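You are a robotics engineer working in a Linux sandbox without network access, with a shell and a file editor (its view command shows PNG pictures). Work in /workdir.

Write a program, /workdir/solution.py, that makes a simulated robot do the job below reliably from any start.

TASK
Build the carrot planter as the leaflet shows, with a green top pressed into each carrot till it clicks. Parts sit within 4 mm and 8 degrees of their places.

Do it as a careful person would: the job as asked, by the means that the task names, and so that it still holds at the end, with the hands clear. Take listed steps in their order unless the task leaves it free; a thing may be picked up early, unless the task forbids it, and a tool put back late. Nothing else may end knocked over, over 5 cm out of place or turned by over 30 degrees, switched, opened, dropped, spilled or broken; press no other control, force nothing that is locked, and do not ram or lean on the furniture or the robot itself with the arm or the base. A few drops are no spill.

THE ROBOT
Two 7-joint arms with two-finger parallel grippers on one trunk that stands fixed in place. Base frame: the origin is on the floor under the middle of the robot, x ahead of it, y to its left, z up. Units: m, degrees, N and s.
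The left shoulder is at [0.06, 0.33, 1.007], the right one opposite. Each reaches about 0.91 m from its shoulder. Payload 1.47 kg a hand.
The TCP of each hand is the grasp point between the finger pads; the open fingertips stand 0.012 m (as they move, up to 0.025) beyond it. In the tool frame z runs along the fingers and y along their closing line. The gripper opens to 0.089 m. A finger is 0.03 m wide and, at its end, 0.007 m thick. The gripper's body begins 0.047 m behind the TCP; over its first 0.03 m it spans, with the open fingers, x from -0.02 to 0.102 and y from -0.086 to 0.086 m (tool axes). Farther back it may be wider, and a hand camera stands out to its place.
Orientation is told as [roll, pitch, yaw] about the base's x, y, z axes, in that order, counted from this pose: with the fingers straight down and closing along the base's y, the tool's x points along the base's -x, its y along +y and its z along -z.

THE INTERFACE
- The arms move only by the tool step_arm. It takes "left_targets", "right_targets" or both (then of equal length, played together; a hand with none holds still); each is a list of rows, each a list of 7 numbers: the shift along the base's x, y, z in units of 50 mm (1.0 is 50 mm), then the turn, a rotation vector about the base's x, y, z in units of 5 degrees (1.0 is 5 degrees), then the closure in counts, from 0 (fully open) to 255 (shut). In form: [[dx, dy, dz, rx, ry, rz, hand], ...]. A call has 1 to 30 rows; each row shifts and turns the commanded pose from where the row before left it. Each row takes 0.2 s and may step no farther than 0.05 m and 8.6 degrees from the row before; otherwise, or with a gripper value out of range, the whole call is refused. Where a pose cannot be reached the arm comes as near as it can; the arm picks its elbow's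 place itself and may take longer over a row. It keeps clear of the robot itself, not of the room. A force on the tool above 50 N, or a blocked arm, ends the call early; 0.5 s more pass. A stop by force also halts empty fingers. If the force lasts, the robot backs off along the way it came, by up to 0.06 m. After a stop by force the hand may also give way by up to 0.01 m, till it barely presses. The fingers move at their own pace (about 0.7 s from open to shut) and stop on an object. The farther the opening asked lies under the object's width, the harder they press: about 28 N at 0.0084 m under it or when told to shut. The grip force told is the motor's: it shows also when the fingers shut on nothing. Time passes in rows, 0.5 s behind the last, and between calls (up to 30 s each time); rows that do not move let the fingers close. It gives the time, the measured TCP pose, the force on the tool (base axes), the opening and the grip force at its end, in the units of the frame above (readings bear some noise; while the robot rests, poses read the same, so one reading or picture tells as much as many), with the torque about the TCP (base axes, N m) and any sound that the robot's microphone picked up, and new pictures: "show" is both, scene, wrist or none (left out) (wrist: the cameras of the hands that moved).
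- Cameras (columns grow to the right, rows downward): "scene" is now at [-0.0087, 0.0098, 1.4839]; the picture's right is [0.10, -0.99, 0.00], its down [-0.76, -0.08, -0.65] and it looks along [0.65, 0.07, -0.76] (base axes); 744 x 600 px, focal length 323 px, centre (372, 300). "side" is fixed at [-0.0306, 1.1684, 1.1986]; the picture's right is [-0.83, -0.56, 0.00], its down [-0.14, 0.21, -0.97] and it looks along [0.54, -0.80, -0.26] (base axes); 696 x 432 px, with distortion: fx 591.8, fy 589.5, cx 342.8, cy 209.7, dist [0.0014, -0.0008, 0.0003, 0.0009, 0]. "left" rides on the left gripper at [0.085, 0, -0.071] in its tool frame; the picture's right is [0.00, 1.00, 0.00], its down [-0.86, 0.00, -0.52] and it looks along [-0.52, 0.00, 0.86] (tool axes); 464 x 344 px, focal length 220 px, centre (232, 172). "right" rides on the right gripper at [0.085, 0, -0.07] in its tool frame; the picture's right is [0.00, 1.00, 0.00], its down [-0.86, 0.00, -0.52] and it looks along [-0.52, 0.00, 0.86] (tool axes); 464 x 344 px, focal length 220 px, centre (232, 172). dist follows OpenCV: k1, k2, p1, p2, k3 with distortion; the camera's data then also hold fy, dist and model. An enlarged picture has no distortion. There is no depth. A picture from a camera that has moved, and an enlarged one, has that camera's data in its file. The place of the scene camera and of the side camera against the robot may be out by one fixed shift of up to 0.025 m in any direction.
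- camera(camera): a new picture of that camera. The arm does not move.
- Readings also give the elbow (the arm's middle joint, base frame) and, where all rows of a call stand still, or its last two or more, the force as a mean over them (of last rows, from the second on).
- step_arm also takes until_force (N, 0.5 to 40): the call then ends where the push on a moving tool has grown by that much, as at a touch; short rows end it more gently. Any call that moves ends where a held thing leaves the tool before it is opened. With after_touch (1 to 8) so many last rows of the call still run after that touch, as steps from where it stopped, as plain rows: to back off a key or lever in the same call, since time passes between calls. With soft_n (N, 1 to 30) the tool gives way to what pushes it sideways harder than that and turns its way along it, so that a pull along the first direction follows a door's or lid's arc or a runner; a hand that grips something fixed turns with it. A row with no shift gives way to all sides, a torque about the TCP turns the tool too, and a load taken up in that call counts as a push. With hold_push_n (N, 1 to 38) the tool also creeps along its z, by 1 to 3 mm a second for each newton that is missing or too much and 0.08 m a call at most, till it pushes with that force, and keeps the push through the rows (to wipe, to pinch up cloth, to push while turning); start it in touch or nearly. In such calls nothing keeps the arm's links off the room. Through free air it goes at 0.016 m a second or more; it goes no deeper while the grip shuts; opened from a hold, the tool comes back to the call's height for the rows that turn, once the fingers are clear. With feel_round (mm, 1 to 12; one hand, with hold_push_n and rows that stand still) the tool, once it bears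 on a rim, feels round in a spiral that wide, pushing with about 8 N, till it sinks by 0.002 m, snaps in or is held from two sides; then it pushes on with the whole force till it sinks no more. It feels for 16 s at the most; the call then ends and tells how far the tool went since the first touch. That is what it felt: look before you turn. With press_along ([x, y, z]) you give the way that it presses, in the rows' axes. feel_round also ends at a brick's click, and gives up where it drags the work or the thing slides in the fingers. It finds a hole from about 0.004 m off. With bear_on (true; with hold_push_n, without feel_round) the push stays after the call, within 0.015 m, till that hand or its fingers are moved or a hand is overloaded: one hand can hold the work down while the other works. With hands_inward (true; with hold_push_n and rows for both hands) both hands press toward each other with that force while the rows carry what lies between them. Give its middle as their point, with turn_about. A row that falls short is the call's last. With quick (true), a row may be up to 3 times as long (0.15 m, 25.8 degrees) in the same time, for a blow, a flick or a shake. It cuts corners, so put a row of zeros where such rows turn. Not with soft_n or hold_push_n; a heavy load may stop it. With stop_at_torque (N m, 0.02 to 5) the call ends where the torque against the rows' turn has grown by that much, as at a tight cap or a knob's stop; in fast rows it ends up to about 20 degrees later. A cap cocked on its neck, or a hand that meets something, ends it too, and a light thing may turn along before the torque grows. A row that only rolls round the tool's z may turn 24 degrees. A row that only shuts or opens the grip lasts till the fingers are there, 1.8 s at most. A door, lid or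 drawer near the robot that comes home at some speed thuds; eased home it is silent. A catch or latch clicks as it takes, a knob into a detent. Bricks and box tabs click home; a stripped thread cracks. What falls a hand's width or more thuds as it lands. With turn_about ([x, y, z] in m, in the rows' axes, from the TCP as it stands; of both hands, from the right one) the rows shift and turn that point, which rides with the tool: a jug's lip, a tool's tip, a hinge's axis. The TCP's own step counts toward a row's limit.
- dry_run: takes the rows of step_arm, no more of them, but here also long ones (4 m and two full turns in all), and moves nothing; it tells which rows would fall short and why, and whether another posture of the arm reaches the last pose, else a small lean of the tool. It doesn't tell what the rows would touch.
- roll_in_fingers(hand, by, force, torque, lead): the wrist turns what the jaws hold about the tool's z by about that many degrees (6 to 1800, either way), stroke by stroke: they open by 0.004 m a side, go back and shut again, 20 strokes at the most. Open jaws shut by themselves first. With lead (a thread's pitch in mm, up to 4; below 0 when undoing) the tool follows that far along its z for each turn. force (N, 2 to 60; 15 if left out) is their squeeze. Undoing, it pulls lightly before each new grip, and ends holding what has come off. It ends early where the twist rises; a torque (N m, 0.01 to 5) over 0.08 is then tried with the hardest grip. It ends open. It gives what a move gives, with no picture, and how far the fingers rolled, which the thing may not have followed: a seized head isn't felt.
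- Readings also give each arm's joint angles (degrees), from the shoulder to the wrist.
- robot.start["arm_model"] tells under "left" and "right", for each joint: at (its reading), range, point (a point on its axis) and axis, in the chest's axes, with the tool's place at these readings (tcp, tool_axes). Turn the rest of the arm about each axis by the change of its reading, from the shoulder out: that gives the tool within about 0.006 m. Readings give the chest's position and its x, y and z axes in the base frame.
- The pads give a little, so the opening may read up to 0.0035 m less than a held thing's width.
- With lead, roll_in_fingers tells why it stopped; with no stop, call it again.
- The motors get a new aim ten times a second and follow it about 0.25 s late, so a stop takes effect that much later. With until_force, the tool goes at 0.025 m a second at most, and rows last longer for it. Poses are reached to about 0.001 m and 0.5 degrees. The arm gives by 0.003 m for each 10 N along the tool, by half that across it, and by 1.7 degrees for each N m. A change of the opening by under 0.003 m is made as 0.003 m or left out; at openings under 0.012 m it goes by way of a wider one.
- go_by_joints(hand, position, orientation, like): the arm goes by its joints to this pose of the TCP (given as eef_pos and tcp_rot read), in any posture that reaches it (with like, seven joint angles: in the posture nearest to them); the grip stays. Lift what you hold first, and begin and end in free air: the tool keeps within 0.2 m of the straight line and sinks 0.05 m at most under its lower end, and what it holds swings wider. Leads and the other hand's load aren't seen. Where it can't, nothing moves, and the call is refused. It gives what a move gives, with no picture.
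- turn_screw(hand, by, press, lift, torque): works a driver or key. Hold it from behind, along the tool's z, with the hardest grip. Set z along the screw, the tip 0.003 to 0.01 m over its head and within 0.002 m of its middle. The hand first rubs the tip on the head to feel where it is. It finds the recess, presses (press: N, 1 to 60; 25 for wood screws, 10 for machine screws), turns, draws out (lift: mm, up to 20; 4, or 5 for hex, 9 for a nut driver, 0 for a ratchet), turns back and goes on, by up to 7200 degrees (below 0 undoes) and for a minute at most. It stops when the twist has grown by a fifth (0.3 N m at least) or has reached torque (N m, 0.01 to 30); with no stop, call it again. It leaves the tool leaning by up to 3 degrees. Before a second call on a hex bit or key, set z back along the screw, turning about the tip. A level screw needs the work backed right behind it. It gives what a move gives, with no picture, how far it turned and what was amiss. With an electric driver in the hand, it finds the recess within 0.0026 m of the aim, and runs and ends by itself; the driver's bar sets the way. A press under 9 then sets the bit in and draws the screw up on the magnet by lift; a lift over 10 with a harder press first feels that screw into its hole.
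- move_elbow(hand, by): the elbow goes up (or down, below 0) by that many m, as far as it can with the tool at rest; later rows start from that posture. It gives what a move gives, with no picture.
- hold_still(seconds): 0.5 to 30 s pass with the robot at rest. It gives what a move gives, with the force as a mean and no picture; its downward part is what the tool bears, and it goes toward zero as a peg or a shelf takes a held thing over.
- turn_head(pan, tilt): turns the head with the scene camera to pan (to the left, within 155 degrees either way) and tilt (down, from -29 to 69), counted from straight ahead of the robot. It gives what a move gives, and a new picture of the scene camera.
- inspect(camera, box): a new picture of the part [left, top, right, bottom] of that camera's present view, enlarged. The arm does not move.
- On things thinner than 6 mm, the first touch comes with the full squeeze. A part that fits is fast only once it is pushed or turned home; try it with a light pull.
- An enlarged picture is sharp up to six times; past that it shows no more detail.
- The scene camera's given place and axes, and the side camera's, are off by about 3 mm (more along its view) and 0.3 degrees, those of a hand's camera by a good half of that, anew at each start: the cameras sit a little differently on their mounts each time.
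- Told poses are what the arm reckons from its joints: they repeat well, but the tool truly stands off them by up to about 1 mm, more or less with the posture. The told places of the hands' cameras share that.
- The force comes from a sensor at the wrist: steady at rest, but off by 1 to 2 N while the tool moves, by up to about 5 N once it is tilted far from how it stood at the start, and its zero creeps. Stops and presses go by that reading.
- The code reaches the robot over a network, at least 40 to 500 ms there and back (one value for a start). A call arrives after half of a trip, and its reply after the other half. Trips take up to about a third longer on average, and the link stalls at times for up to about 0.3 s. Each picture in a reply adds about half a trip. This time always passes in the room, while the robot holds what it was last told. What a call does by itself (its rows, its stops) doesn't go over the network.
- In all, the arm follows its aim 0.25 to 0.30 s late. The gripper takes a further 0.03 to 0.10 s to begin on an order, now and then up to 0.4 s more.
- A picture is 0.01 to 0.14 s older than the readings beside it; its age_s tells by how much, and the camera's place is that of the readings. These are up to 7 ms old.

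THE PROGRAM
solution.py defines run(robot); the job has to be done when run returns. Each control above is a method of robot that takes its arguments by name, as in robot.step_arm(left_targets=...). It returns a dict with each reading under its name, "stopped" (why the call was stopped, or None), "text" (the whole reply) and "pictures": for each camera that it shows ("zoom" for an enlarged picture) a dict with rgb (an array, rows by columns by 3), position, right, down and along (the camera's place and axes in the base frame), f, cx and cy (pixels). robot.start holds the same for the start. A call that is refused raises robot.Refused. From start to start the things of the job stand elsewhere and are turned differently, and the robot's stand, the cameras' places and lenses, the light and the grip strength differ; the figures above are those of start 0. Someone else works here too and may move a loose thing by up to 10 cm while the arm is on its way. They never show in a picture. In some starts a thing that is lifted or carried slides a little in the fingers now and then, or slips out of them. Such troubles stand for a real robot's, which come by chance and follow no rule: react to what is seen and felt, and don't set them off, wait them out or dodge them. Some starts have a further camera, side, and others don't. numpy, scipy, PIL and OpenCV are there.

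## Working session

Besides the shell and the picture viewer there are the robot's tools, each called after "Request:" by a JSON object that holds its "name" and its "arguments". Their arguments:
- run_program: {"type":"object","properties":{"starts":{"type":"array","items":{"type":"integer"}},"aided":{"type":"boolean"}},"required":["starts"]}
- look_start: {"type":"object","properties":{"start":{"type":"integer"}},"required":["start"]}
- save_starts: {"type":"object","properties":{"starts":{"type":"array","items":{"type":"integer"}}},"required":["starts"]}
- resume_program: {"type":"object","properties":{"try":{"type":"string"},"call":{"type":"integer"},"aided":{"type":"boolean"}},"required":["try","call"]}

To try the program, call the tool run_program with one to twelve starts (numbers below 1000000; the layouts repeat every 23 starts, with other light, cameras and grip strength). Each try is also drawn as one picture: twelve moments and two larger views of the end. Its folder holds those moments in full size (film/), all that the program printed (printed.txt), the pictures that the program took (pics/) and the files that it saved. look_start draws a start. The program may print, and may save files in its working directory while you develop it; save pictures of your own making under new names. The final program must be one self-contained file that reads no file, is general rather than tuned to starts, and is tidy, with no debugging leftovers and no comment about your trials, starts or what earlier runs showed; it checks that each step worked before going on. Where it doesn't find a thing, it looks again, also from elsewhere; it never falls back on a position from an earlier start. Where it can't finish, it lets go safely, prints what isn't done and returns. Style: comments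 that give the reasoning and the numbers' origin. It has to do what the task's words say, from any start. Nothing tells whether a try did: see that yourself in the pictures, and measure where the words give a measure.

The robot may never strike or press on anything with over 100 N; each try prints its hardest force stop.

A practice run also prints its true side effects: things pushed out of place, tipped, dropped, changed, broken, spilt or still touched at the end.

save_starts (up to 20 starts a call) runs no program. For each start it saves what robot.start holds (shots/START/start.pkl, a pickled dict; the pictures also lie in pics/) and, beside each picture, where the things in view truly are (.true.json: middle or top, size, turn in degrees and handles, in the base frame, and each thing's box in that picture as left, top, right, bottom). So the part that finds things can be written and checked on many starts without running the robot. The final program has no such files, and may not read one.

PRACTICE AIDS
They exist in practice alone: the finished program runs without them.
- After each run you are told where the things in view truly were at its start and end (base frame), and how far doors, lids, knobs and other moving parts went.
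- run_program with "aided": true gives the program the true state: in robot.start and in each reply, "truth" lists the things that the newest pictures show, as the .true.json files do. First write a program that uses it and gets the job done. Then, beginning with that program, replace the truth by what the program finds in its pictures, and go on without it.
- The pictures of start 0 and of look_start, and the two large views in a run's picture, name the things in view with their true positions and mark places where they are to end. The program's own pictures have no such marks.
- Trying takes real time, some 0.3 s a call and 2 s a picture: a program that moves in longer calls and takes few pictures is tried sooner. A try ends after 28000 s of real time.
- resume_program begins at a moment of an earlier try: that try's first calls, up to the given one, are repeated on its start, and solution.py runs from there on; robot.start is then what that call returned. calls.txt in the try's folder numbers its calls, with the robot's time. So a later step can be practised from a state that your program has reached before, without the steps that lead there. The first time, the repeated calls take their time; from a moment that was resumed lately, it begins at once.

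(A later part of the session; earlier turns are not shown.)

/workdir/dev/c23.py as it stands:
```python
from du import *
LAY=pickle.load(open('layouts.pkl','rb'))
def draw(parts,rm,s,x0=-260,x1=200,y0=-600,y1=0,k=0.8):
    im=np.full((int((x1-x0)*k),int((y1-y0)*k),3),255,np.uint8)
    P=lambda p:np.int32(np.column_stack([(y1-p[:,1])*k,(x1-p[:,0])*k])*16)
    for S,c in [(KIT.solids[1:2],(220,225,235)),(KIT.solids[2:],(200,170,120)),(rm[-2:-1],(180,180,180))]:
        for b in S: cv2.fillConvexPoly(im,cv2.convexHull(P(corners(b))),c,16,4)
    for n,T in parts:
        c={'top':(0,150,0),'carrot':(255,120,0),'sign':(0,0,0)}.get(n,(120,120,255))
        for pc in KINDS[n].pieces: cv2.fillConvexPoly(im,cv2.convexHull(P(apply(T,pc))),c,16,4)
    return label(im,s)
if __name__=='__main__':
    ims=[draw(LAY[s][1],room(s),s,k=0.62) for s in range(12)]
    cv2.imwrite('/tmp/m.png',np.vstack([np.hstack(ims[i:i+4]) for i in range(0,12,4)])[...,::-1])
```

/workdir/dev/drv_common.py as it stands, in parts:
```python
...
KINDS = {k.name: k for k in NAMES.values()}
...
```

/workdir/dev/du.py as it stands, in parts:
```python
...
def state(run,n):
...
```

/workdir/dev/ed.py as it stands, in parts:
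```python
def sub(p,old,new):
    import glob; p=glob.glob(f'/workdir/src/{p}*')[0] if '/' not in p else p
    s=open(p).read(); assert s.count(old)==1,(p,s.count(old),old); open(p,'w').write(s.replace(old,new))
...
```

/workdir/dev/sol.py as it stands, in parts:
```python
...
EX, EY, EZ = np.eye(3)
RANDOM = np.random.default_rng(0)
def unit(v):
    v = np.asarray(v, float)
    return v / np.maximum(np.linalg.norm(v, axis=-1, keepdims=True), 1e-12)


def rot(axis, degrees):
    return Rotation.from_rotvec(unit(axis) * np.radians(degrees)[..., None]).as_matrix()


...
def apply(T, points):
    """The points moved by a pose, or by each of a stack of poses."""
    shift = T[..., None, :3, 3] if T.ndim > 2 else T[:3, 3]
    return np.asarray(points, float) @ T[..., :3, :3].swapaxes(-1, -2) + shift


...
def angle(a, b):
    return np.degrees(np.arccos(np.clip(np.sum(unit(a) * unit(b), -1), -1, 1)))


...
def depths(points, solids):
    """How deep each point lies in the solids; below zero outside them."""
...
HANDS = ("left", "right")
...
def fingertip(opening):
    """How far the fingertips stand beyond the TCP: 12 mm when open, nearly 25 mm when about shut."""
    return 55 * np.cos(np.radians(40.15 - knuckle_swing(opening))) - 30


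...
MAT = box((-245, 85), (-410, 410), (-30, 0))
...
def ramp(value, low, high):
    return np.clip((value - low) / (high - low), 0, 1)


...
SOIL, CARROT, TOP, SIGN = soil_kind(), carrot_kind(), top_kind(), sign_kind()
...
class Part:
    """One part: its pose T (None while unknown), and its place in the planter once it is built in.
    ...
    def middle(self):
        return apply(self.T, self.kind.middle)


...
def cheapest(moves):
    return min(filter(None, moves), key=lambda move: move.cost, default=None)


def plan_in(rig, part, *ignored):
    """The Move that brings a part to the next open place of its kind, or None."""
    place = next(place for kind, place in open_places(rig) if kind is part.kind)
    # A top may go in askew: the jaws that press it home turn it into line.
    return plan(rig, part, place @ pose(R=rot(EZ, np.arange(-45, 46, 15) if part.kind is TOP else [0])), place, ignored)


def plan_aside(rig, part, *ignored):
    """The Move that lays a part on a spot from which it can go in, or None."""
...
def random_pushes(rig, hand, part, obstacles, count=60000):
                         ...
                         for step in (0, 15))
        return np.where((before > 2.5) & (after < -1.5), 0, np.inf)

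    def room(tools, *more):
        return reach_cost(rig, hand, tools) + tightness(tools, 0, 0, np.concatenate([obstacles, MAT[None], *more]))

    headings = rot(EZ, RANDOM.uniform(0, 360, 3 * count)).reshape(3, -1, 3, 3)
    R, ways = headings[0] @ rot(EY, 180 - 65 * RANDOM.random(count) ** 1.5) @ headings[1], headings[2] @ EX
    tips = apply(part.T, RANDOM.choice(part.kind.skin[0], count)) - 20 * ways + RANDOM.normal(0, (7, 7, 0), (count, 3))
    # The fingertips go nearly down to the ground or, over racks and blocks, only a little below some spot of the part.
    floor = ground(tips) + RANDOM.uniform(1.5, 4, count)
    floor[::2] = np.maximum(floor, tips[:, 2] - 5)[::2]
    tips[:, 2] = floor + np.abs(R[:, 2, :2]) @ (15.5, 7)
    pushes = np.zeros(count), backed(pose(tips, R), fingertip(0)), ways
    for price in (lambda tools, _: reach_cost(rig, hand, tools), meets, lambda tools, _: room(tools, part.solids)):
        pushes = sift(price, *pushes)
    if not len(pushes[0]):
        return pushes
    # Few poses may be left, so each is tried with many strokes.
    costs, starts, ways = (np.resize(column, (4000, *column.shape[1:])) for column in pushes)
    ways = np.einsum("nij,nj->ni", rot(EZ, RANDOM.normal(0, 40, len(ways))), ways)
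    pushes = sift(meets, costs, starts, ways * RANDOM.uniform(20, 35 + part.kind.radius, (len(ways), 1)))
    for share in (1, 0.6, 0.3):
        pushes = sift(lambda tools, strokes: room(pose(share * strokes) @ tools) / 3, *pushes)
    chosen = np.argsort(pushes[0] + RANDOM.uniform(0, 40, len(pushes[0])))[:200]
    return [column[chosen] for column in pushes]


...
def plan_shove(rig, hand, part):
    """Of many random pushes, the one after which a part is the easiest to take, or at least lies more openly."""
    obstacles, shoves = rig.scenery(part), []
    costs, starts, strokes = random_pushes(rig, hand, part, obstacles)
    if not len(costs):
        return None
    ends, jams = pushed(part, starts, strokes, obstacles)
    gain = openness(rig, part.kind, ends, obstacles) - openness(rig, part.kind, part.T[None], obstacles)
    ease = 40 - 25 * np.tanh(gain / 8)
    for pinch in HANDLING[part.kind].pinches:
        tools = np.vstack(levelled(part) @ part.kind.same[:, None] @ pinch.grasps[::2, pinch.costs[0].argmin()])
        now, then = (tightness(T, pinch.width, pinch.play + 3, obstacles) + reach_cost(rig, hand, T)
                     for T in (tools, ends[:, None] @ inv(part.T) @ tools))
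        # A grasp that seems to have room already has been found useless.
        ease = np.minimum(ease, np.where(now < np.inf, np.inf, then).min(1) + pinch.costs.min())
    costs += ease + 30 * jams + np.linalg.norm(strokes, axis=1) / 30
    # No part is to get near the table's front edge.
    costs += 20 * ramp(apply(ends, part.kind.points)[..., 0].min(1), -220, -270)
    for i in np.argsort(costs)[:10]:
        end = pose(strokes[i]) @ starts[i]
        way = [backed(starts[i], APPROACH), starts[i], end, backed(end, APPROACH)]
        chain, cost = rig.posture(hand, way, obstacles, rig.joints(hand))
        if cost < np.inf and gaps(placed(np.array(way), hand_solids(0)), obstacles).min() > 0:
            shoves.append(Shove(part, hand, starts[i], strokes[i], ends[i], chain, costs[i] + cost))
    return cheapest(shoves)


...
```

```bash
cd /workdir && cat src/30_models.py src/55_find.py
```

```text
# ----------------------------------------------------------------------------------------------------------
# The kit and its parts. All sizes were measured in enlarged pictures taken from several sides.
# ----------------------------------------------------------------------------------------------------------

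def rectangle(x, y, half_x, half_y, z):
    return np.array([(x + a * half_x, y + b * half_y, z) for a, b in ((-1, -1), (1, -1), (1, 1), (-1, 1))], float)


def circle(x, y, radius, z, corners=20):
    a = np.arange(corners) * 2 * np.pi / corners
    return np.column_stack([x + radius * np.cos(a), y + radius * np.sin(a), np.full(corners, z)])


def turned(profile):
    """Corners of a convex lathe shape, from its (z, radius) pairs."""
    return np.vstack([circle(0, 0, radius, z, 32) for z, radius in profile])


def slab(outline, half_x):
    """Corners of a flat convex piece, from its (y, z) outline."""
    return np.array([(x, y, z) for y, z in outline for x in (-half_x, half_x)], float)


def corners(solid):
    return apply(solid[:, :4], np.array(list(itertools.product((-1, 1), repeat=3))) * solid[:3, 4])


def surface(pieces, count):
    """Random points on the outside of convex pieces, and their normals."""
    hulls = [ConvexHull(piece) for piece in pieces]
    triangles = np.vstack([hull.points[hull.simplices] for hull in hulls])
    areas = np.linalg.norm(np.cross(*np.diff(triangles, axis=1).swapaxes(0, 1)), axis=1)
    chosen = RANDOM.choice(len(areas), count, p=areas / areas.sum())
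    points = np.einsum("ni,nij->nj", RANDOM.dirichlet(np.ones(3), count), triangles[chosen])
    normals = np.vstack([hull.equations[:, :3] for hull in hulls])[chosen]
    outside = np.all([((points + 0.3 * normals) @ hull.equations[:, :3].T + hull.equations[:, 3]).max(1) > 0
                      for hull in hulls], 0)
    return points[outside], normals[outside]


def evenly(rows, count):
    """So many of the rows, each as far as can be from those before."""
    chosen, distance = [0], np.inf
    while len(chosen) < count:
        distance = np.minimum(distance, np.linalg.norm(rows - rows[chosen[-1]], axis=1))
        chosen.append(distance.argmax())
    return rows[chosen]


class Shape:
    """A thing as solids (to keep clear of), convex pieces (its outline) and closed lines on its faces."""

    def __init__(self, solids, pieces, lines):
        self.solids, self.pieces = np.array(solids), pieces
        marks = []
        for line, facing in lines:
            for a, b in zip(line, np.roll(line, -1, 0)):
                length = np.linalg.norm(b - a)
                count = max(1, int(length / (2.5 if length < 40 else 7)))
                marks += [(a + (b - a) * (i + 0.5) / count, unit(b - a), facing) for i in range(count)]
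        self.marks = np.array(marks, float).reshape(-1, 3, 3)


TABLE_Z, BASE_Z, POST_Z, SOCKET_Z, RACK_Z = -8.0, 16.0, 82.0, 40.0, 10.0
MIDDLE_Y, SOCKET_Y = 20.0, -147.0
HOLE_YS = 42.0 * np.arange(-2, 3)
TABLE = box((-295, 560), (-625, 625), (-70, TABLE_Z))
MAT = box((-245, 85), (-410, 410), (-30, 0))
# Fixed blocks as (x, y, half x, half y, top): the base, its socket for the sign, the racks of the side and end
# panels, the sign's stand, and the two blocks with spare holes for tops and carrots.
BLOCKS = [(0, 0, 50, 175, BASE_Z), (0, SOCKET_Y, 13.9, 13.9, SOCKET_Z), (-115, 0, 34.7, 125.3, RACK_Z),
          (-130, 290, 15.7, 72.2, RACK_Z), (45, -290, 17.7, 17.7, 22), (-77.5, -305, 50.4, 77.9, 12),
          (7.5, 305, 55, 82.4, 32)]


def kit_shape():
    solids = [TABLE, MAT] + [box((x - a, x + a), (y - b, y + b), (-20, z)) for x, y, a, b, z in BLOCKS]
    lines = [rectangle(*sizes) for sizes in BLOCKS + [(-80, 0, 165, 410, 0), (0, SOCKET_Y, 5.6, 5.6, SOCKET_Z)]]
    lines += [circle(0, MIDDLE_Y + y, 6.05, BASE_Z) for y in HOLE_YS]
    for (x, y, _, _, z), radius in zip(BLOCKS[-2:], (3.9, 10.55)):
        lines += [circle(x + 32.5 * (-1) ** i, y + 30 * i, radius, z) for i in range(-2, 3)]
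    post = [(15, 112), (22.35, 112), (22.35, 117.1), (29.65, 117.1), (29.65, 112), (37, 112), (37, 134), (15, 134),
            (15, 126.65), (20.05, 126.65), (20.05, 119.35), (15, 119.35)]
    for a, b in itertools.product((-1, 1), repeat=2):
        solids.append(block((26 * a, MIDDLE_Y + 123 * b, POST_Z / 2), (11, 11, POST_Z / 2)))
        lines.append(np.array([(a * x, MIDDLE_Y + b * y, POST_Z) for x, y in post]))
    solids += [box((-232, -172), (y - 5, y + 5), (0, 12)) for y in (-105, 105)]
    return Shape(solids, [], [(line, EZ) for line in lines])


KIT = kit_shape()
# The leaflet is an A3 card with a printed frame. It leans back on a prop; its origin is on the table below it.
LEAN = pose(R=rot(EY, 30))
LEAFLET = Shape([*placed(LEAN, box((-1.5, 10), (-212, 212), (3, 310))[None]),
                 box((3, 185), (-212, 212), (-5, 4)), box((90, 185), (-150, 150), (0, 150))], [],
                [(apply(LEAN, [(0, -y, low), (0, y, low), (0, y, high), (0, -y, high)]), -LEAN[:3, 0])
                 for y, low, high in ((210, 6.5, 306.5), (201, 14, 275))])
# The table stands in a corner, with a second table on its left.
ROOM = np.array([box((-2000, 1000), (-900, -606), (-800, 2000)), box((540, 900), (-900, 2000), (-800, 2000)),
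                 box((-80, 560), (625, 2000), (-70, 10)), box((-80, 560), (800, 2000), (0, 120))])


def ramp(value, low, high):
    return np.clip((value - low) / (high - low), 0, 1)


# Colour classes, from 0 to 1. Each camera is first balanced so that the kit's wood reads as WOOD.
WOOD = np.array([175, 147, 103])


def orange(r, g, b):
    """Shaded wood is nearly as saturated as a carrot, but yellower; an overexposed carrot is yellower too."""
    return ramp(g / r - 0.15 * ramp(g, 100, 140), 0.66, 0.58) * ramp(b / g, 0.56, 0.44) * ramp(r, 45, 75)


def green(r, g, b):
    return ramp(g / (np.maximum(r, b) + 3), 1.15, 1.4)


def white(r, g, b):
    """Bluer than the table, brighter and less blue than the mat."""
    return ramp(b / r, 0.74, 0.82) * ramp(b / r - r / 500, 0.88, 0.78) * ramp(r, 65, 95)


def shade(r, g, b):
    return ramp(r, 105, 80) * ramp(b / r, 1, 0.9)


def brown(r, g, b):
    """The soil board is duller than a carrot, and redder in hue (0.5 to 0.65) than the wood (up to 0.42)."""
    return ramp((r - g) / np.maximum(r - b, 1), 0.42, 0.48) * ramp(r - b, 6, 14) * ramp(r - b, 100, 80)


def black(r, g, b):
    return ramp(np.maximum(r, np.maximum(g, b)), 60, 35)


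def wooden(r, g, b):
    return ramp(b / r, 0.8, 0.7) * ramp(r, 40, 60) * ramp(np.abs(g / r - 0.8), 0.22, 0.14)


class Kind(Shape):
    """A sort of part. Its frame is the kit's when it is built in, with the origin at the middle of its foot.

    `same` are the turns about its middle that leave it looking the same, `rests` the ways it may lie about,
    and `paint` tells which of the `colours` a point of its surface has, or -1 where there is a hole.
    """

    def __init__(self, name, colours, solids, pieces, lines, same, rests, paint=lambda x, y, z: 0 * x):
        super().__init__(solids, pieces, lines)
        self.name, self.colours, self.rests = name, colours, np.array(rests)
        self.corners = np.vstack(pieces)
        self.middle = EZ * self.corners[:, 2].max() / 2
        self.radius = np.linalg.norm(self.corners - self.middle, axis=1).max()
        self.same = np.array([self.at(self.middle, R) for R in [np.eye(3)] + same])
        points, normals = surface(pieces, 6000)
        self.points = evenly(points, 40)
        # Patches of the surface: their middles, their normals scaled by their areas, and their colours.
        samples = np.column_stack([points, 5 * normals, 1000 * paint(*points.T)])[paint(*points.T) >= 0]
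        patches, labels = kmeans2(samples, evenly(samples, 140), minit="matrix")
        middles, normals, areas = patches[:, :3], patches[:, 3:6] / 5, 160 * np.bincount(labels) / len(labels)
        self.skin = middles - 0.5 * normals, normals * areas[:, None]
        self.coats = np.round(patches[:, 6] / 1000).astype(int)

    def at(self, middle, R):
        return pose(middle - R @ self.middle, R)


def panel_kind(name, half, rests):
    """A white board, 6 by 54 mm in section, whose edges are chamfered by 1.5 mm at the top and the foot."""
    rims = [rectangle(0, 0, 3 - cut, half - cut, z) for cut, z in ((1.2, 0), (0, 1.5), (0, 52.5), (1.2, 54))]
    faces = [(np.array([(3 * x, y, z) for y, z in ((-half, 1.5), (half, 1.5), (half, 52.5), (-half, 52.5))]), x * EX)
             for x in (-1, 1)]
    return Kind(name, [white], [box((-3, 3), (-half, half), (0, 54))], [np.vstack(rims)], faces, HALF_TURNS, rests)


def soil_kind():
    solids = [box((-29, 29), (-111.1, 111.1), (0, 8)), box((-14, 14), (-129, 129), (0, 8))]
    side = np.array([(14, -129), (14, -111.1), (29, -111.1), (29, 111.1), (14, 111.1), (14, 129)])
    lines = [(line, facing) for z, facing in ((0, -EZ), (8, EZ))
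             for line in [np.column_stack([np.vstack([side, -side]), np.full(12, z)])]
             + [circle(0, y, 14.75, z, 24) for y in HOLE_YS]]
    return Kind("soil board", [brown], solids, [corners(s) for s in solids], lines, HALF_TURNS, [UPRIGHT, FLAT],
                lambda x, y, z: -1 * (np.hypot(x, y - HOLE_YS[:, None]).min(0) < 15))


def carrot_kind():
    heights, radii = np.transpose(CARROT_PROFILE)
    solids = [block(z * EZ, (0, 0, 2), np.interp(z, heights, radii)) for z in (5, 13, 22, 32, 43, 55, 68, 82)]
    solids.append(block(93 * EZ, (4.5, 4.5, 0), 7))
    crown = [(circle(0, 0, radius, 100), EZ) for radius in (3.8, radii[-1])]
    return Kind("carrot", [orange], solids, [turned(CARROT_PROFILE)], crown, [], [rot(EY, 85), UPRIGHT, rot(EY, 180)])


def top_kind():
    side = np.array([(0, 13), (5.3, 13), (9.2, 20), (13.2, 30), (15.4, 39), (16, 45), (15.3, 49), (13.6, 50.6),
                     (11.5, 49.7), (8.5, 46.3), (5.4, 41.5), (0, 28)])
    middle = np.array([(5.3, 13), (5.4, 41.5), (4.3, 50), (2.7, 56), (1.2, 59.3), (0, 60)])
    leaves = [side, side * (-1, 1), np.vstack([middle, middle * (-1, 1)])]
    pieces = [turned([(0, 2.6), (1, 3.5), (10, 3.5)]), turned([(10, 7), (13, 7)])] + [slab(leaf, 4) for leaf in leaves]
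    solids = [rod(3.5 * EZ, 10 * EZ, 3.5), block(11.5 * EZ, (5, 5, 0), 1.8), box((-4, 4), (-4.5, 4.5), (13, 60))]
    solids += [block((0, 7.6 * y, 32.5), (2, 2.6, 16.5), 2, rot(EX, -17 * y)) for y in (-1, 1)]
    return Kind("top", [green], solids, pieces, [], HALF_TURNS[2:], [rot(EY, 93), UPRIGHT, rot(EX, 74)])


def sign_kind():
    solids = [box((-5, 5), (-5, 5), (0, 86)), box((-5, 5), (-36, 36), (85, 127))]
    faces = [(np.array([(5 * x, y, z) for y, z in ((-33, 88), (33, 88), (33, 124), (-33, 124))]), x * EX)
             for x in (-1, 1)]
    return Kind("sign", [wooden, black], solids, [corners(s) for s in solids], faces, HALF_TURNS[2:], [FLAT, UPRIGHT],
                lambda x, y, z: (np.abs(y) < 33) & (np.abs(z - 106) < 18))


HALF_TURNS = [rot(axis, 180) for axis in np.eye(3)]
UPRIGHT, FLAT = np.eye(3), rot(EY, 90)
CARROT_PROFILE = [(0, 2.3), (1.2, 3.2), (8, 5), (17, 6.95), (25, 8.45), (35, 10.05), (45, 11.4), (55, 12.55),
                  (65, 13.4), (75, 14.05), (83, 14.4), (88, 14.5), (92, 14.1), (95, 13.35), (98, 11.9), (100, 9.9)]
SIDE_PANEL = panel_kind("side panel", 116, [UPRIGHT, FLAT])
END_PANEL = panel_kind("end panel", 19.4, [UPRIGHT, FLAT, rot(EX, 30), rot(EX, 60), rot(EX, 90)])
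SOIL, CARROT, TOP, SIGN = soil_kind(), carrot_kind(), top_kind(), sign_kind()

# Where the parts belong, in the leaflet's order. A carrot's tip ends 8 mm down a hole of the base.
PLACES = {SIDE_PANEL: [pose((x, MIDDLE_Y, BASE_Z)) for x in (26, -26)],
          END_PANEL: [pose((0, MIDDLE_Y + y, BASE_Z), rot(EZ, 90)) for y in (-123, 123)],
          SOIL: [pose((0, MIDDLE_Y, BASE_Z + 54))],
          CARROT: [pose((0, MIDDLE_Y + y, 8)) for y in HOLE_YS],
          TOP: [pose((0, MIDDLE_Y + y, 98)) for y in HOLE_YS],
          SIGN: [pose((0, SOCKET_Y, BASE_Z))]}
# The slots of the racks. They are looked at first, and count only if the pictures show the part there.
SLOTS = {SIDE_PANEL: [(-92, 0, 0), (-138, 0, 0)], END_PANEL: [(-130, 250, 0), (-130, 330, 0)],
         SOIL: [(-202.3, 0, 12)], SIGN: [(45, -290, 0)]}


# ----------------------------------------------------------------------------------------------------------
# Finding the kit and the parts
# ----------------------------------------------------------------------------------------------------------

# Spots on the table for each hand to look at, and from where: every corner is seen from two sides.
VANTAGES = {"left": [((-60, 110, 30), (-0.4, 0.1, 1)), ((90, 320, 20), (-0.1, -0.3, 1)),
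                     ((40, 400, 20), (-0.1, 0.6, 1)), ((-130, 340, 20), (-0.3, 0.3, 1))],
            "right": [((-20, -70, 30), (-0.2, -0.2, 1)), ((50, -270, 30), (-0.1, 0.55, 1)),
                      ((50, -320, 30), (-0.1, -0.45, 1)), ((-120, -320, 20), (-0.3, 0, 1))]}


def find_kit(rig):
    """Fixes the kit's frame from the scene camera, turning the head until it shows the mat; then the leaflet."""
    for pan, tilt in ((0, 50), (-20, 50), (20, 50), (0, 35), (-10, 60), (10, 42)):
        rig.calibration = Calibration()
        picture = rig.lenses["scene"] = rig.call("turn_head", pan=pan, tilt=tilt)["pictures"]["scene"]
        rig.calibration.base = inv(find_mat(rig.view("scene", picture))) @ rig.calibration.base
        if rig.calibration.register("scene", rig.view("scene", picture), rig.scenery(), True, spread(7, 0.6)) > 0.65:
            break
    else:
        raise Setback("the kit isn't seen")
    for hand in HANDS:
        rig.photograph(hand, learn=True)
    # While the arms get out of the view, the leaflet is taken to stand all along the mat's far edge.
    rig.room = np.concatenate([ROOM] + [placed(pose((88, y, TABLE_Z)), LEAFLET.solids) for y in (-150, 150)])
    for hand in HANDS:
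        rig.rest(hand)
    rig.room = ROOM
    leaflet = find_leaflet(rig.photograph("scene", rectangle(170, 0, 80, 370, 100)))
    rig.room = np.concatenate([ROOM, placed(leaflet, LEAFLET.solids)])


def survey(rig, scatter):
    """Views of the whole table from many sides, which also teach the calibration. `scatter` varies them."""
    views = []
    for hand in HANDS:
        rig.rest(OTHER[hand])
        rig.jaws(hand, FULL_OPENING)
        for spot, side in VANTAGES[hand]:
            spot, side = (spot, side) + scatter * RANDOM.normal(size=(2, 3)) * [(40, 70, 0), (0.25, 0.3, 0)]
            if rig.aim_camera(hand, spot[None], 270, lambda outward: angle(outward, side) / 5):
                views.append(rig.photograph(hand, learn=True))
    rig.rest(HANDS[-1])
    return views + [rig.photograph("scene", rectangle(-40, y, 240, 130, 0), True) for y in (380, 0, -380)]


def look_at(rig, cameras, points):
    """Enlarged views of the points from those of the cameras that have some of them in sight."""
    return [rig.photograph(camera, points) for camera in cameras
            if rig.outlook(camera).shows(points, KIT.solids).mean() > 0.15]


def filled_place(part):
    """The place in which a part sits within the task's 4 mm and 8 degrees, or None.

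    A carrot's turn about its length doesn't matter. Nor does a top's until it is pressed its last 2 mm home.
    """
    for place in [] if part.T is None else PLACES[part.kind]:
        tilt = min(difference(part.T, place @ turn)[1] for turn in part.kind.same)
        if part.kind is CARROT or part.kind is TOP and not part.clicked:
            tilt = angle(part.T[:3, 2], EZ)
        if tilt < 8 and np.linalg.norm(part.middle - apply(place, part.kind.middle)) < 4 + 2 * (part.kind is TOP):
            return place
    return None


def open_places(rig):
    """The places still to be filled, in the leaflet's order.

    Of one kind the farthest from the shoulders comes first, so that no part has to go between two others.
    """
    shoulders = apply(rig.calibration.base, list(SHOULDER.values()))
    return [(kind, place) for kind, places in PLACES.items()
            for place in sorted(places, key=lambda place: -np.linalg.norm(shoulders - place[:3, 3], axis=1).min())
            if not rig.occupant(place)]


def likely_poses(rig, part):
    """Where to look for a part first. One that was lost may have dropped into a slot, or into its place."""
    if part.T is not None:
        return [part.T]
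    kind, place = open_places(rig)[0]
    turns = pose(R=rot(EZ, np.arange(0, 180, 30 if kind is TOP else 180)))
    return [pose(slot) for slot in SLOTS.get(part.kind, ())] + [place @ turn for turn in turns if kind is part.kind]


def take_stock(rig, scatter):
    """Finds all parts that aren't known to be built in.

    A part that is seen nowhere else, and that no close look has missed, is still where it was, but hidden.
    """
    views = survey(rig, scatter)
    for part in sorted((part for part in rig.parts if part.place is None), key=lambda part: part.T is None):
        found = search(part.kind, views, rig.others(part), likely_poses(rig, part))
        stocked(part, found)
        if found is not None or part.doubtful:
            part.T = found
        part.place, part.doubtful = filled_place(part), False


def recognise(rig, part, views, prior, expected):
    """Checks in close views that a part is about where it is expected, and refines its pose."""
    T, _, share = fit(part.kind, expected, views, rig.scenery(part), prior)
    total, most = Evidence(part.kind, views, rig.others(part)).weigh(T)
    note(f"seen {len(views)}v {total:.0f}/{most:.0f}", part, T, share)
    if share < 0.5 or total < -0.3 * most:
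        return False
    part.T = T
    return True


def confirm(rig, part, views, expected, slack=2.0):
    """Counts a part as built in only if the views show it in a place."""
    part.place = filled_place(part) if recognise(rig, part, views, spread(slack, slack), expected) else None
    if part.place is None:
        part.clicked = False
        raise Setback(f"the {part.kind.name} isn't seen in its place")
```

```bash
cd /workdir && cat dev/c36.py; grep -n "def ground" -A8 src/*.py; cat dev/ed.py; cat build.sh; for s in 17; do python - <<'E'
import cv2,glob,numpy as np
fs=sorted(glob.glob('/workdir/runs/034_start17/film/*.png'))
print(fs)
E
done; cat runs/034_start17/printed.txt
```

```text
from c23 import *
rig=state('025_start1',347)
part=[p for p in rig.parts if p.kind is CARROT and p.place is None][0]; print(part.T.round(2), inv(rig.calibration.base)[:3,3])
im=draw([(p.kind.name,p.T) for p in rig.parts if p.T is not None],rig.room,1,-100,300,0,500,1.2)
cv2.imwrite('/tmp/m.png',im[...,::-1])
for k in range(5):
    t=time.time(); m=plan_shove(rig,part); print(m and (m.stroke.round(),m.start[:3,3].round(),angle(m.start[:3,2],-EZ).round(),m.cost),time.time()-t)
src/40_vision.py:374:def ground(points, margin=0):
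src/40_vision.py-375-    """The height of mat or table under the points, with the mat taken to be wider by a margin."""
src/40_vision.py-376-    return np.where(np.all(np.abs(points[..., :2] - MAT[:2, 3]) < MAT[:2, 4] + margin, -1), 0, TABLE_Z)
src/40_vision.py-377-
src/40_vision.py-378-
src/40_vision.py-379-def bedded(T):
src/40_vision.py-380-    """The pose near T in which a top lies flat on the ground."""
src/40_vision.py-381-    flat = TOP.at(apply(T, TOP.middle), spin(2, np.arctan2(T[1, 2], T[0, 2])) @ TOP.rests[0])
src/40_vision.py-382-    points = apply(flat, TOP.corners)
def sub(p,old,new):
    import glob; p=glob.glob(f'/workdir/src/{p}*')[0] if '/' not in p else p
    s=open(p).read(); assert s.count(old)==1,(p,s.count(old),old); open(p,'w').write(s.replace(old,new))
def span(p,a,b,new):
    import glob; p=glob.glob(f'/workdir/src/{p}*')[0]
    s=open(p).read(); i=s.index(a); j=s.index(b,i) if b else len(s); open(p,'w').write(s[:i]+new+s[j:])
#!/bin/sh
# build.sh [driver]: joins src/*.py into dev/sol.py, and into solution.py (with a test driver if given)
cd /workdir; cat src/*.py > dev/sol.py
if [ "$1" = "-" ]; then exit; fi
cat dev/sol.py "$@" > solution.py
['/workdir/runs/034_start17/film/00_0s.png', '/workdir/runs/034_start17/film/01_33s.png', '/workdir/runs/034_start17/film/02_95s.png', '/workdir/runs/034_start17/film/03_158s.png', '/workdir/runs/034_start17/film/04_223s.png', '/workdir/runs/034_start17/film/05_308s.png', '/workdir/runs/034_start17/film/06_427s.png', '/workdir/runs/034_start17/film/07_614s.png', '/workdir/runs/034_start17/film/08_830s.png', '/workdir/runs/034_start17/film/09_1026s.png', '/workdir/runs/034_start17/film/10_1200s.png', '/workdir/runs/034_start17/film/11_1369s.png']
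The planter is built.
```

```bash
cd /workdir && python - <<'E'
import cv2,glob,numpy as np
fs=['runs/034_start17/pics/001_scene.png','runs/037_start40/pics/001_scene.png']
cv2.imwrite('/tmp/m.png',np.hstack([cv2.imread(f)[120:420,60:660] for f in fs]))
E
awk '{t=$2; if (t-p>12) print $0, t-p; p=t}' runs/034_start17/calls.txt; cat dev/c23.py | head -40; ls dev/c5*.py; head -30 dev/c59.py
```

```text
35 72.1 s step_arm 31.5
320 511.1 s step_arm 31.4
330 552.2 s go_by_joints 24
386 667.5 s step_arm 28.7
from du import *
LAY=pickle.load(open('layouts.pkl','rb'))
def draw(parts,rm,s,x0=-260,x1=200,y0=-600,y1=0,k=0.8):
    im=np.full((int((x1-x0)*k),int((y1-y0)*k),3),255,np.uint8)
    P=lambda p:np.int32(np.column_stack([(y1-p[:,1])*k,(x1-p[:,0])*k])*16)
    for S,c in [(KIT.solids[1:2],(220,225,235)),(KIT.solids[2:],(200,170,120)),(rm[-2:-1],(180,180,180))]:
        for b in S: cv2.fillConvexPoly(im,cv2.convexHull(P(corners(b))),c,16,4)
    for n,T in parts:
        c={'top':(0,150,0),'carrot':(255,120,0),'sign':(0,0,0)}.get(n,(120,120,255))
        for pc in KINDS[n].pieces: cv2.fillConvexPoly(im,cv2.convexHull(P(apply(T,pc))),c,16,4)
    return label(im,s)
if __name__=='__main__':
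    ims=[draw(LAY[s][1],room(s),s,k=0.62) for s in range(12)]
    cv2.imwrite('/tmp/m.png',np.vstack([np.hstack(ims[i:i+4]) for i in range(0,12,4)])[...,::-1])
dev/c5.py
dev/c50.py
dev/c51.py
dev/c52.py
dev/c53.py
dev/c54.py
dev/c55.py
dev/c56.py
dev/c57.py
dev/c58.py
dev/c59.py
from du import *
L,D=load_run('033_start78')
rig=state('033_start78',796); sign=rig.parts[-1]
ims=[]
for a,b,c in ((795,796,798),(811,812,818)):
    vs=[run_view(d) for d in D if d['n'] in (a,b)]
    nxt=[d for d in D if d['n']==c][0]
    seat=inv(nxt['tools']['right'])@nxt['parts'][-1][1]
    T=vs[0].d['tools']['right']@seat
    print(a, T[:3,3].round(1), 'in tool', (inv(vs[0].d['tools']['right'])@T)[:3,:].round(3).tolist())
    ims+=[cv2.resize(overlay(v,[(SIGN,T),(KIT,np.eye(4))],rig.scenery(sign)),(600,445),interpolation=cv2.INTER_AREA) for v in vs]
cv2.imwrite('/tmp/m.png',np.vstack([np.hstack(ims[:2]),np.hstack(ims[2:])])[...,::-1])
for n in (796,799,805,812,819): print(n,[ (apply(rig.calibration.base,1000*np.array(t['centre'])).round(1),{k:v for k,v in t.items() if k in('tilt','turn','yaw')}) for t in L[n-1][2]['truth'] if t['name']=='garden sign'])
```

View /tmp/m.png

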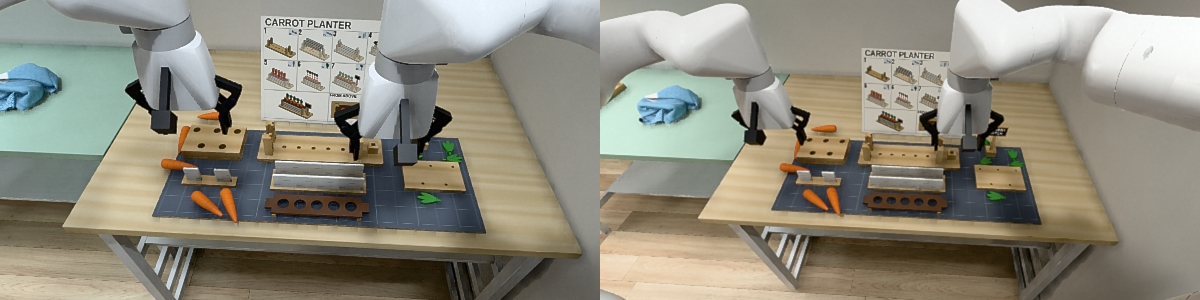

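```bash
cd /workdir/dev && cat > c63.py <<'E'
from c23 import *
import sol
run,n=sys.argv[1],int(sys.argv[2]); K=int(sys.argv[3]); kind=KINDS[sys.argv[4]] if len(sys.argv)>4 else CARROT
rig=state(run,n); ims=[]
for part in [p for p in rig.parts if p.kind is kind and p.place is None and p.T is not None]:
    print('part',part.middle.round(),part.T[:3,2].round(2))
    for k in range(K):
        t=time.time(); m=cheapest(plan_shove(rig,h,part) for h in HANDS)
        if not m: print(None); continue
        ok=plan_in(rig,Part(kind,m.goal),part) or plan_aside(rig,Part(kind,m.goal),part)
        print(m.stroke.round(),apply(m.start,fingertip(0)*EZ).round(),'tilt',angle(m.start[:3,2],-EZ).round(),'c',round(m.cost,1),'thick end',apply(m.goal,80*EZ).round(),'then',ok and ok.cost,round(time.time()-t))
        c=part.middle
        im=draw([(p.kind.name,p.T) for p in rig.parts if p.T is not None]+[(kind.name,m.goal)],rig.room,k,c[0]-130,c[0]+130,c[1]-130,c[1]+130,0.9)
        P=lambda p:tuple(np.int32([(c[1]+130-p[1])*0.9,(c[0]+130-p[0])*0.9]).tolist())
        a=apply(m.start,fingertip(0)*EZ); cv2.arrowedLine(im,P(a),P(a+m.stroke),(0,0,0),2); ims.append(im[:230,:230])
ims+=[0*ims[0]]*(-len(ims)%K)
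cv2.imwrite('/tmp/m.png',np.vstack([np.hstack(ims[i:i+K]) for i in range(0,len(ims),K)])[...,::-1])
E
../build.sh -; python c63.py 037_start40 297 5
```

```text
part [136. 347.   4.] [ 0.04 -1.    0.08]
[ 25. -80.   0.] [139. 407.   3.] tilt 33.0 c 19.3 thick end [122. 288.   7.] then 12.132082478550554 3
[ 29. -73.   0.] [129. 408.   5.] tilt 37.0 c 20.3 thick end [135. 293.   7.] then 10.435941636010805 3
[ 45. -21.   0.] [113. 384.   3.] tilt 31.0 c 20.0 thick end [135. 310.   7.] then 11.158226357766692 3
[ 77. -35.   0.] [120. 380.   5.] tilt 36.0 c 19.2 thick end [137. 310.   7.] then 9.819245936944107 3
[ 58. -25.   0.] [119. 394.   5.] tilt 31.0 c 21.9 thick end [133. 317.   7.] then 10.551961141625222 3
part [ 12. 403.  13.] [1.   0.04 0.07]
[64. 15.  0.] [-58. 400.   6.] tilt 12.0 c 10.9 thick end [ 96. 394.  15.] then 16.08196345259337 5
[39. 17.  0.] [-58. 405.   4.] tilt 0.0 c 9.0 thick end [ 60. 401.  15.] then 9.065425688741183 10
[57.  3.  0.] [-49. 406.   8.] tilt 13.0 c 10.9 thick end [ 70. 408.  15.] then 20.682232064283117 5
[65.  7.  0.] [-60. 404.   6.] tilt 0.0 c 7.6 thick end [ 98. 401.  15.] then 21.38848802284275 5
[-62.  58.   0.] [ 91. 394.  17.] tilt 33.0 c 10.0 thick end [  2. 435.  15.] then 12.743853870523186 5
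```

View /tmp/m.png

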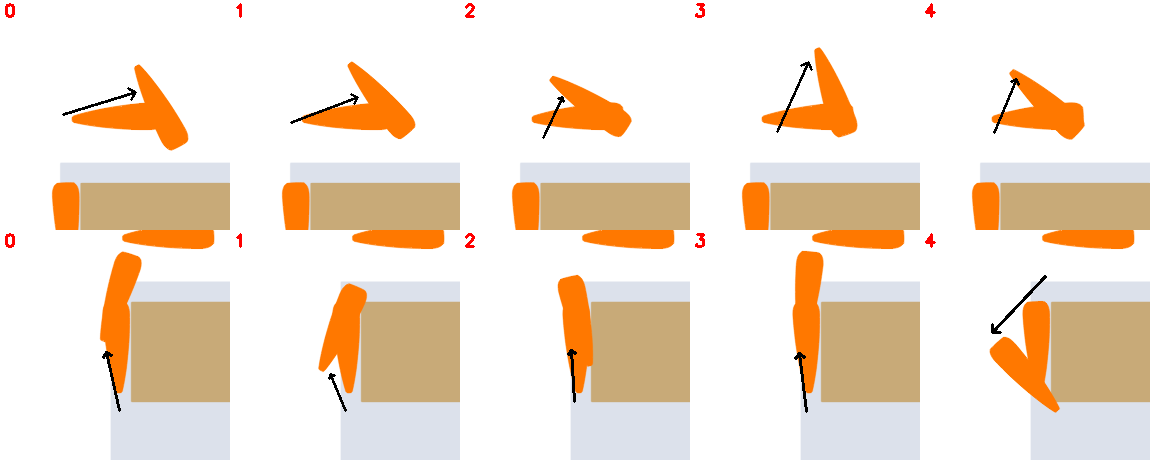

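```bash
cd /workdir/dev && grep -n "def unit" -A3 ../src/10*; cat > e75.py <<'E'
from ed import *
sub('60','''    tips = apply(part.T, RANDOM.choice(part.kind.skin[0], count)) - 20 * ways''','''    # A part that lies alongside something only gets out lengthwise, so a good share of the pushes go that way.
    ways[::3] = unit(np.outer(ways[::3] @ part.T[:3, 2], part.T[:3, 2] * (1, 1, 0)) + 0.05 * ways[::3])
    tips = apply(part.T, RANDOM.choice(part.kind.skin[0], count)) - 20 * ways''')
sub('60','''rot(EZ, RANDOM.normal(0, 40, len(ways))), ways)''','''rot(EZ, RANDOM.normal(0, RANDOM.choice((3, 40), len(ways)))), ways)''')
sub('60','''    costs += 20 * ramp(apply(ends, part.kind.points)[..., 0].min(1), -220, -270)
''','''    costs += 20 * ramp(apply(ends, part.kind.points)[..., 0].min(1), -220, -270)
    if part.kind is CARROT:
        # A carrot rests on its belly, 64 mm from its tip. If that drops off the mat, it may roll off the table.
        now, then = (depths(apply(T, 64 * EZ) * (1, 1, 0) + MAT[2, 3] * EZ, MAT[None]) for T in (part.T, ends))
        costs += 80 * (now > -3) * ramp(then, now, min(now - 5, 0))
''')
E
python e75.py; grep -n "def depths" -A12 ../src/10*; grep -n "def apply" -A8 ../src/10*; ../build.sh -; python c63.py 037_start40 297 6
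```

```text
28:def unit(v):
29-    v = np.asarray(v, float)
30-    return v / np.maximum(np.linalg.norm(v, axis=-1, keepdims=True), 1e-12)
31-
132:def depths(points, solids):
133-    """How deep each point lies in the solids; below zero outside them."""
134-    deepest = -np.inf
135-    for solid in solids:
136-        beyond = np.abs((points - solid[:3, 3]) @ solid[:3, :3]) - solid[:3, 4]
137-        distance = np.linalg.norm(beyond.clip(min=0), axis=-1) + beyond.max(-1).clip(max=0)
138-        deepest = np.maximum(deepest, solid[3, 4] - distance)
139-    return deepest
140-
141-
142-def first_hit(eye, rays, solids):
143-    """How far each ray from the eye gets before it meets a solid. Rounded solids count as square here."""
144-    reach = np.full(len(rays), 1e4)
55:def apply(T, points):
56-    """The points moved by a pose, or by each of a stack of poses."""
57-    shift = T[..., None, :3, 3] if T.ndim > 2 else T[:3, 3]
58-    return np.asarray(points, float) @ T[..., :3, :3].swapaxes(-1, -2) + shift
59-
60-
61-def raised(T, height):
62-    return pose(height * EZ) @ T
63-
part [136. 347.   4.] [ 0.04 -1.    0.08]Traceback (most recent call last):
  File "/workdir/dev/c63.py", line 8, in <module>
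    t=time.time(); m=cheapest(plan_shove(rig,h,part) for h in HANDS)
                     ~~~~~~~~^^^^^^^^^^^^^^^^^^^^^^^^^^^^^^^^^^^^^^^
  File "/workdir/dev/sol.py", line 1647, in cheapest
    return min(filter(None, moves), key=lambda move: move.cost, default=None)
  File "/workdir/dev/c63.py", line 8, in <genexpr>
    t=time.time(); m=cheapest(plan_shove(rig,h,part) for h in HANDS)
                              ~~~~~~~~~~^^^^^^^^^^^^
  File "/workdir/dev/sol.py", line 1774, in plan_shove
    costs += 80 * (now > -3) * ramp(then, now, min(now - 5, 0))
ValueError: non-broadcastable output operand with shape (200,) doesn't match the broadcast shape (200,200)
```

View /tmp/m.png

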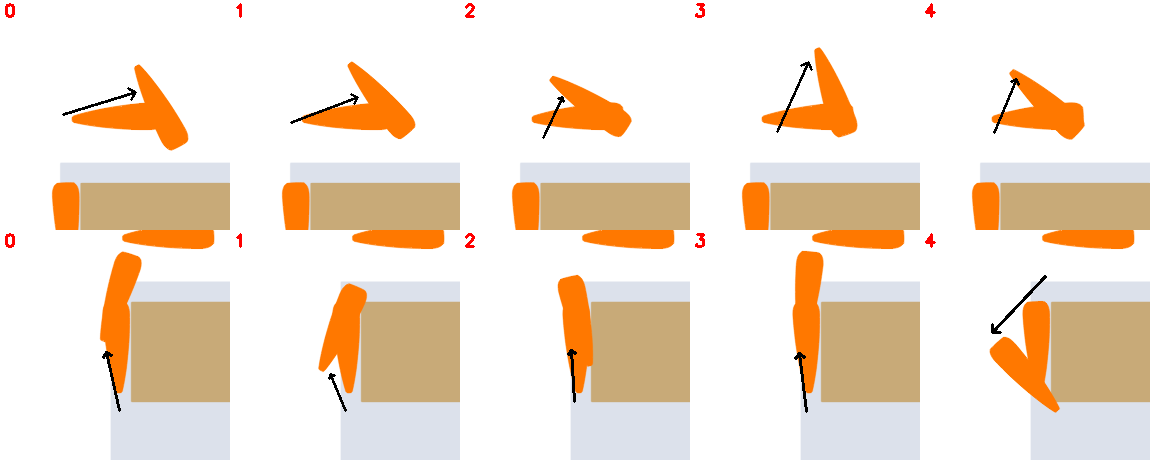

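```bash
cd /workdir/dev && cat > e76.py <<'E'
from ed import *
sub('60','''        now, then = (depths(apply(T, 64 * EZ) * (1, 1, 0) + MAT[2, 3] * EZ, MAT[None]) for T in (part.T, ends))
''','''        now, then = ((MAT[:2, 4] - np.abs((T @ (0, 0, 64, 1))[..., :2] - MAT[:2, 3])).min(-1).clip(max=20)
                     for T in (part.T, ends))
''')
E
python e76.py; ../build.sh -; python c63.py 037_start40 297 6
```

```text
part [136. 347.   4.] [ 0.04 -1.    0.08]
[ 78. -36.   0.] [122. 410.   5.] tilt 35.0 c 20.2 thick end [128. 318.   7.] then 10.595747814014604 3
[ 48. -23.   0.] [120. 392.   8.] tilt 30.0 c 20.5 thick end [135. 312.   7.] then 11.100517624777632 3
[ 51. -38.   0.] [119. 392.   8.] tilt 30.0 c 21.0 thick end [135. 305.   7.] then 10.515058659074583 3
[-33. -37.   0.] [154. 410.   9.] tilt 43.0 c 20.4 thick end [144. 311.   7.] then 22.422966212967733 3
[ 61. -32.   0.] [119. 390.   3.] tilt 34.0 c 20.9 thick end [134. 312.   7.] then 10.241635190604732 3
[ 49. -45.   0.] [116. 386.   3.] tilt 38.0 c 21.5 thick end [137. 298.   7.] then 10.530887800499238 3
part [ 12. 403.  13.] [1.   0.04 0.07]
[68. -0.  0.] [-53. 414.   9.] tilt 3.0 c 11.6 thick end [ 75. 402.  15.] then 20.77008311652151 5
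[ 67. -17.   0.] [-51. 423.   5.] tilt 3.0 c 12.2 thick end [ 72. 402.  15.] then 20.759578005585922 4
[63. 11.  0.] [-61. 405.   5.] tilt 8.0 c 10.3 thick end [ 91. 397.  15.] then 15.633510144133977 5
[-81. -14.   0.] [ 79. 419.  28.] tilt 21.0 c 14.4 thick end [-14. 404.  15.] then 9.836027588569193 7
[ 74. -14.   0.] [-28. 424.  10.] tilt 0.0 c 11.3 thick end [ 88. 400.  15.] then 20.99436096437907 5
[73. 10.  0.] [-58. 406.   9.] tilt 13.0 c 9.0 thick end [ 92. 399.  15.] then 21.317842573041336 4
```

View /tmp/m.png

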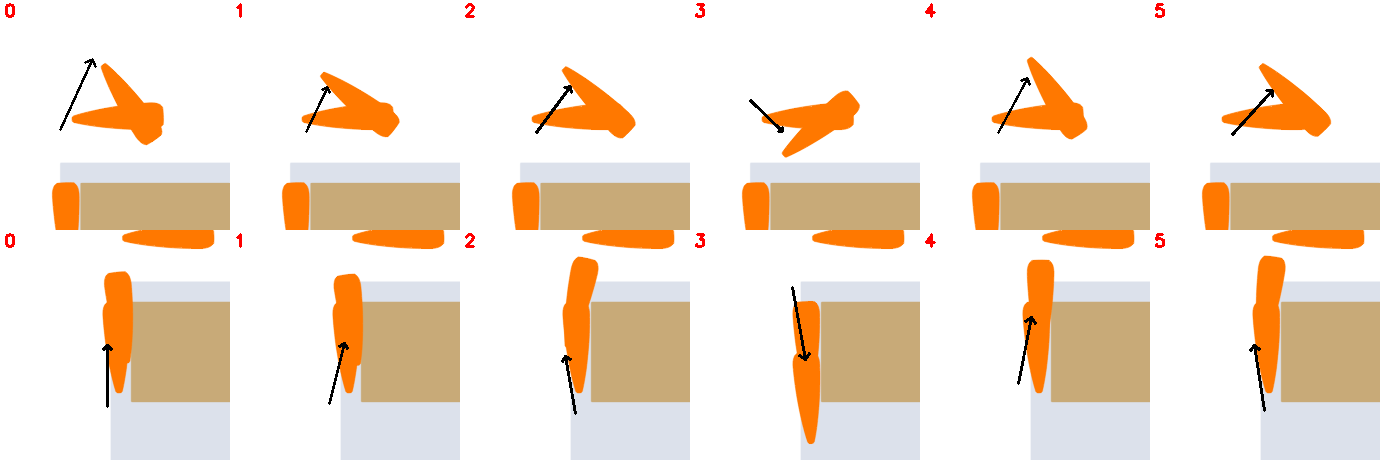

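```bash
cd /workdir && cat dev/d2.py; grep -n "^RANDOM" src/*.py
```

```text
def AFTER(rig): pass
UNSURE = False
LIMIT = 1600
RESUME = None

_stock = take_stock; STOCKS = [0]
def take_stock(*a):
    STOCKS[0] += 1
    if STOCKS[0] > 9: raise RuntimeError("limit")
    _stock(*a)
src/10_geometry.py:25:RANDOM = np.random.default_rng(0)
```

```bash
cd /workdir && cat > dev/d3.py <<'E'
def AFTER(rig):
    global RANDOM
    RANDOM = np.random.default_rng()
UNSURE = False
LIMIT = 1600
RESUME = ("037_start40", 297)

_stock = take_stock; STOCKS = [0]
def take_stock(*a):
    STOCKS[0] += 1
    if STOCKS[0] > 1: raise RuntimeError("limit")
    _stock(*a)
_take = take
def take(rig, move):
    near = move.part is TARGET[0]
    ok = _take(rig, move)
    if ok and near: raise RuntimeError("got it")
    return ok
TARGET = []
_choose = choose
def choose(rig, kind):
    if not TARGET: TARGET.append(max((p for p in rig.parts if p.kind is CARROT), key=lambda p: p.middle[1]))
    return _choose(rig, kind)
E
./build.sh dev/drv_common.py dev/d3.py
```

```text
(no output)
```

Request:
{"name": "resume_program", "arguments": {"try": "037_start40", "call": 297, "aided": true}}

```text
start 40: the program ran to its end; ended at 713 s after 32 calls; force stops 0; side effects: cp carrot2 is still touched; picture: runs/038_start40/film.png
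truly, at the start (base frame, m): long side panel middle [0.598, -0.003, 0.775], turned -93.0 degrees; short end panel middle [0.575, 0.249, 0.775], turned -93.0 degrees; long side panel middle [0.552, 0.0, 0.775], turned -93.0 degrees; short end panel middle [0.58, 0.329, 0.775], turned -93.0 degrees; soil board middle [0.488, 0.004, 0.764], turned -93.0 degrees; wooden carrot middle [0.627, 0.378, 0.76], turned 173.0 degrees; wooden carrot middle [0.491, 0.221, 0.76], turned 115.0 degrees; wooden carrot middle [0.727, 0.393, 0.76], turned 90.0 degrees; wooden carrot middle [0.846, 0.33, 0.752], turned 173.0 degrees; wooden carrot middle [0.494, 0.277, 0.76], turned 144.0 degrees; garden sign middle [0.718, -0.301, 0.811], turned -93.0 degrees; carrot top middle [0.668, -0.272, 0.754], turned 33.0 degrees; carrot top middle [0.517, -0.284, 0.754], turned 168.0 degrees; carrot top middle [0.656, -0.379, 0.754], turned 8.0 degrees; carrot top middle [0.782, -0.291, 0.749], turned -75.0 degrees; carrot top middle [0.701, -0.38, 0.754], turned 84.0 degrees
truly, at the end (base frame, m): long side panel middle [0.717, 0.011, 0.791], turned -93.0 degrees; short end panel middle [0.684, -0.111, 0.791], turned -3.0 degrees; long side panel middle [0.666, 0.012, 0.791], turned 87.0 degrees; short end panel middle [0.699, 0.134, 0.791], turned -3.0 degrees; soil board middle [0.691, 0.012, 0.822], turned 87.0 degrees; wooden carrot middle [0.692, 0.012, 0.806], turned 89.0 degrees; wooden carrot middle [0.689, -0.03, 0.806], turned 128.0 degrees; wooden carrot middle [0.744, 0.39, 0.81], turned 95.0 degrees; wooden carrot middle [0.846, 0.33, 0.752], turned 173.0 degrees; wooden carrot middle [0.694, 0.054, 0.806], turned 20.0 degrees; garden sign middle [0.718, -0.301, 0.811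], turned -93.0 degrees; carrot top middle [0.668, -0.272, 0.754], turned 33.0 degrees; carrot top middle [0.517, -0.284, 0.754], turned 168.0 degrees; carrot top middle [0.656, -0.379, 0.754], turned 8.0 degrees; carrot top middle [0.782, -0.291, 0.749], turned -75.0 degrees; carrot top middle [0.701, -0.38, 0.754], turned 84.0 degrees
k (most recent call last):
  File "solution.py", line 2279, in run
    rig = restore(robot, *RESUME); AFTER(rig); build(rig); print("END", len(open_places(rig)))
                                               ~~~~~^^^^^
  File "solution.py", line 2139, in build
    elif take(rig, move):
         ~~~~^^^^^^^^^^^
  File "solution.py", line 2301, in take
    if ok and near: raise RuntimeError("got it")
                    ^^^^^^^^^^^^^^^^^^^^^^^^^^^^
RuntimeError: got it

calls 329 real in calls 85 cpu 103
```

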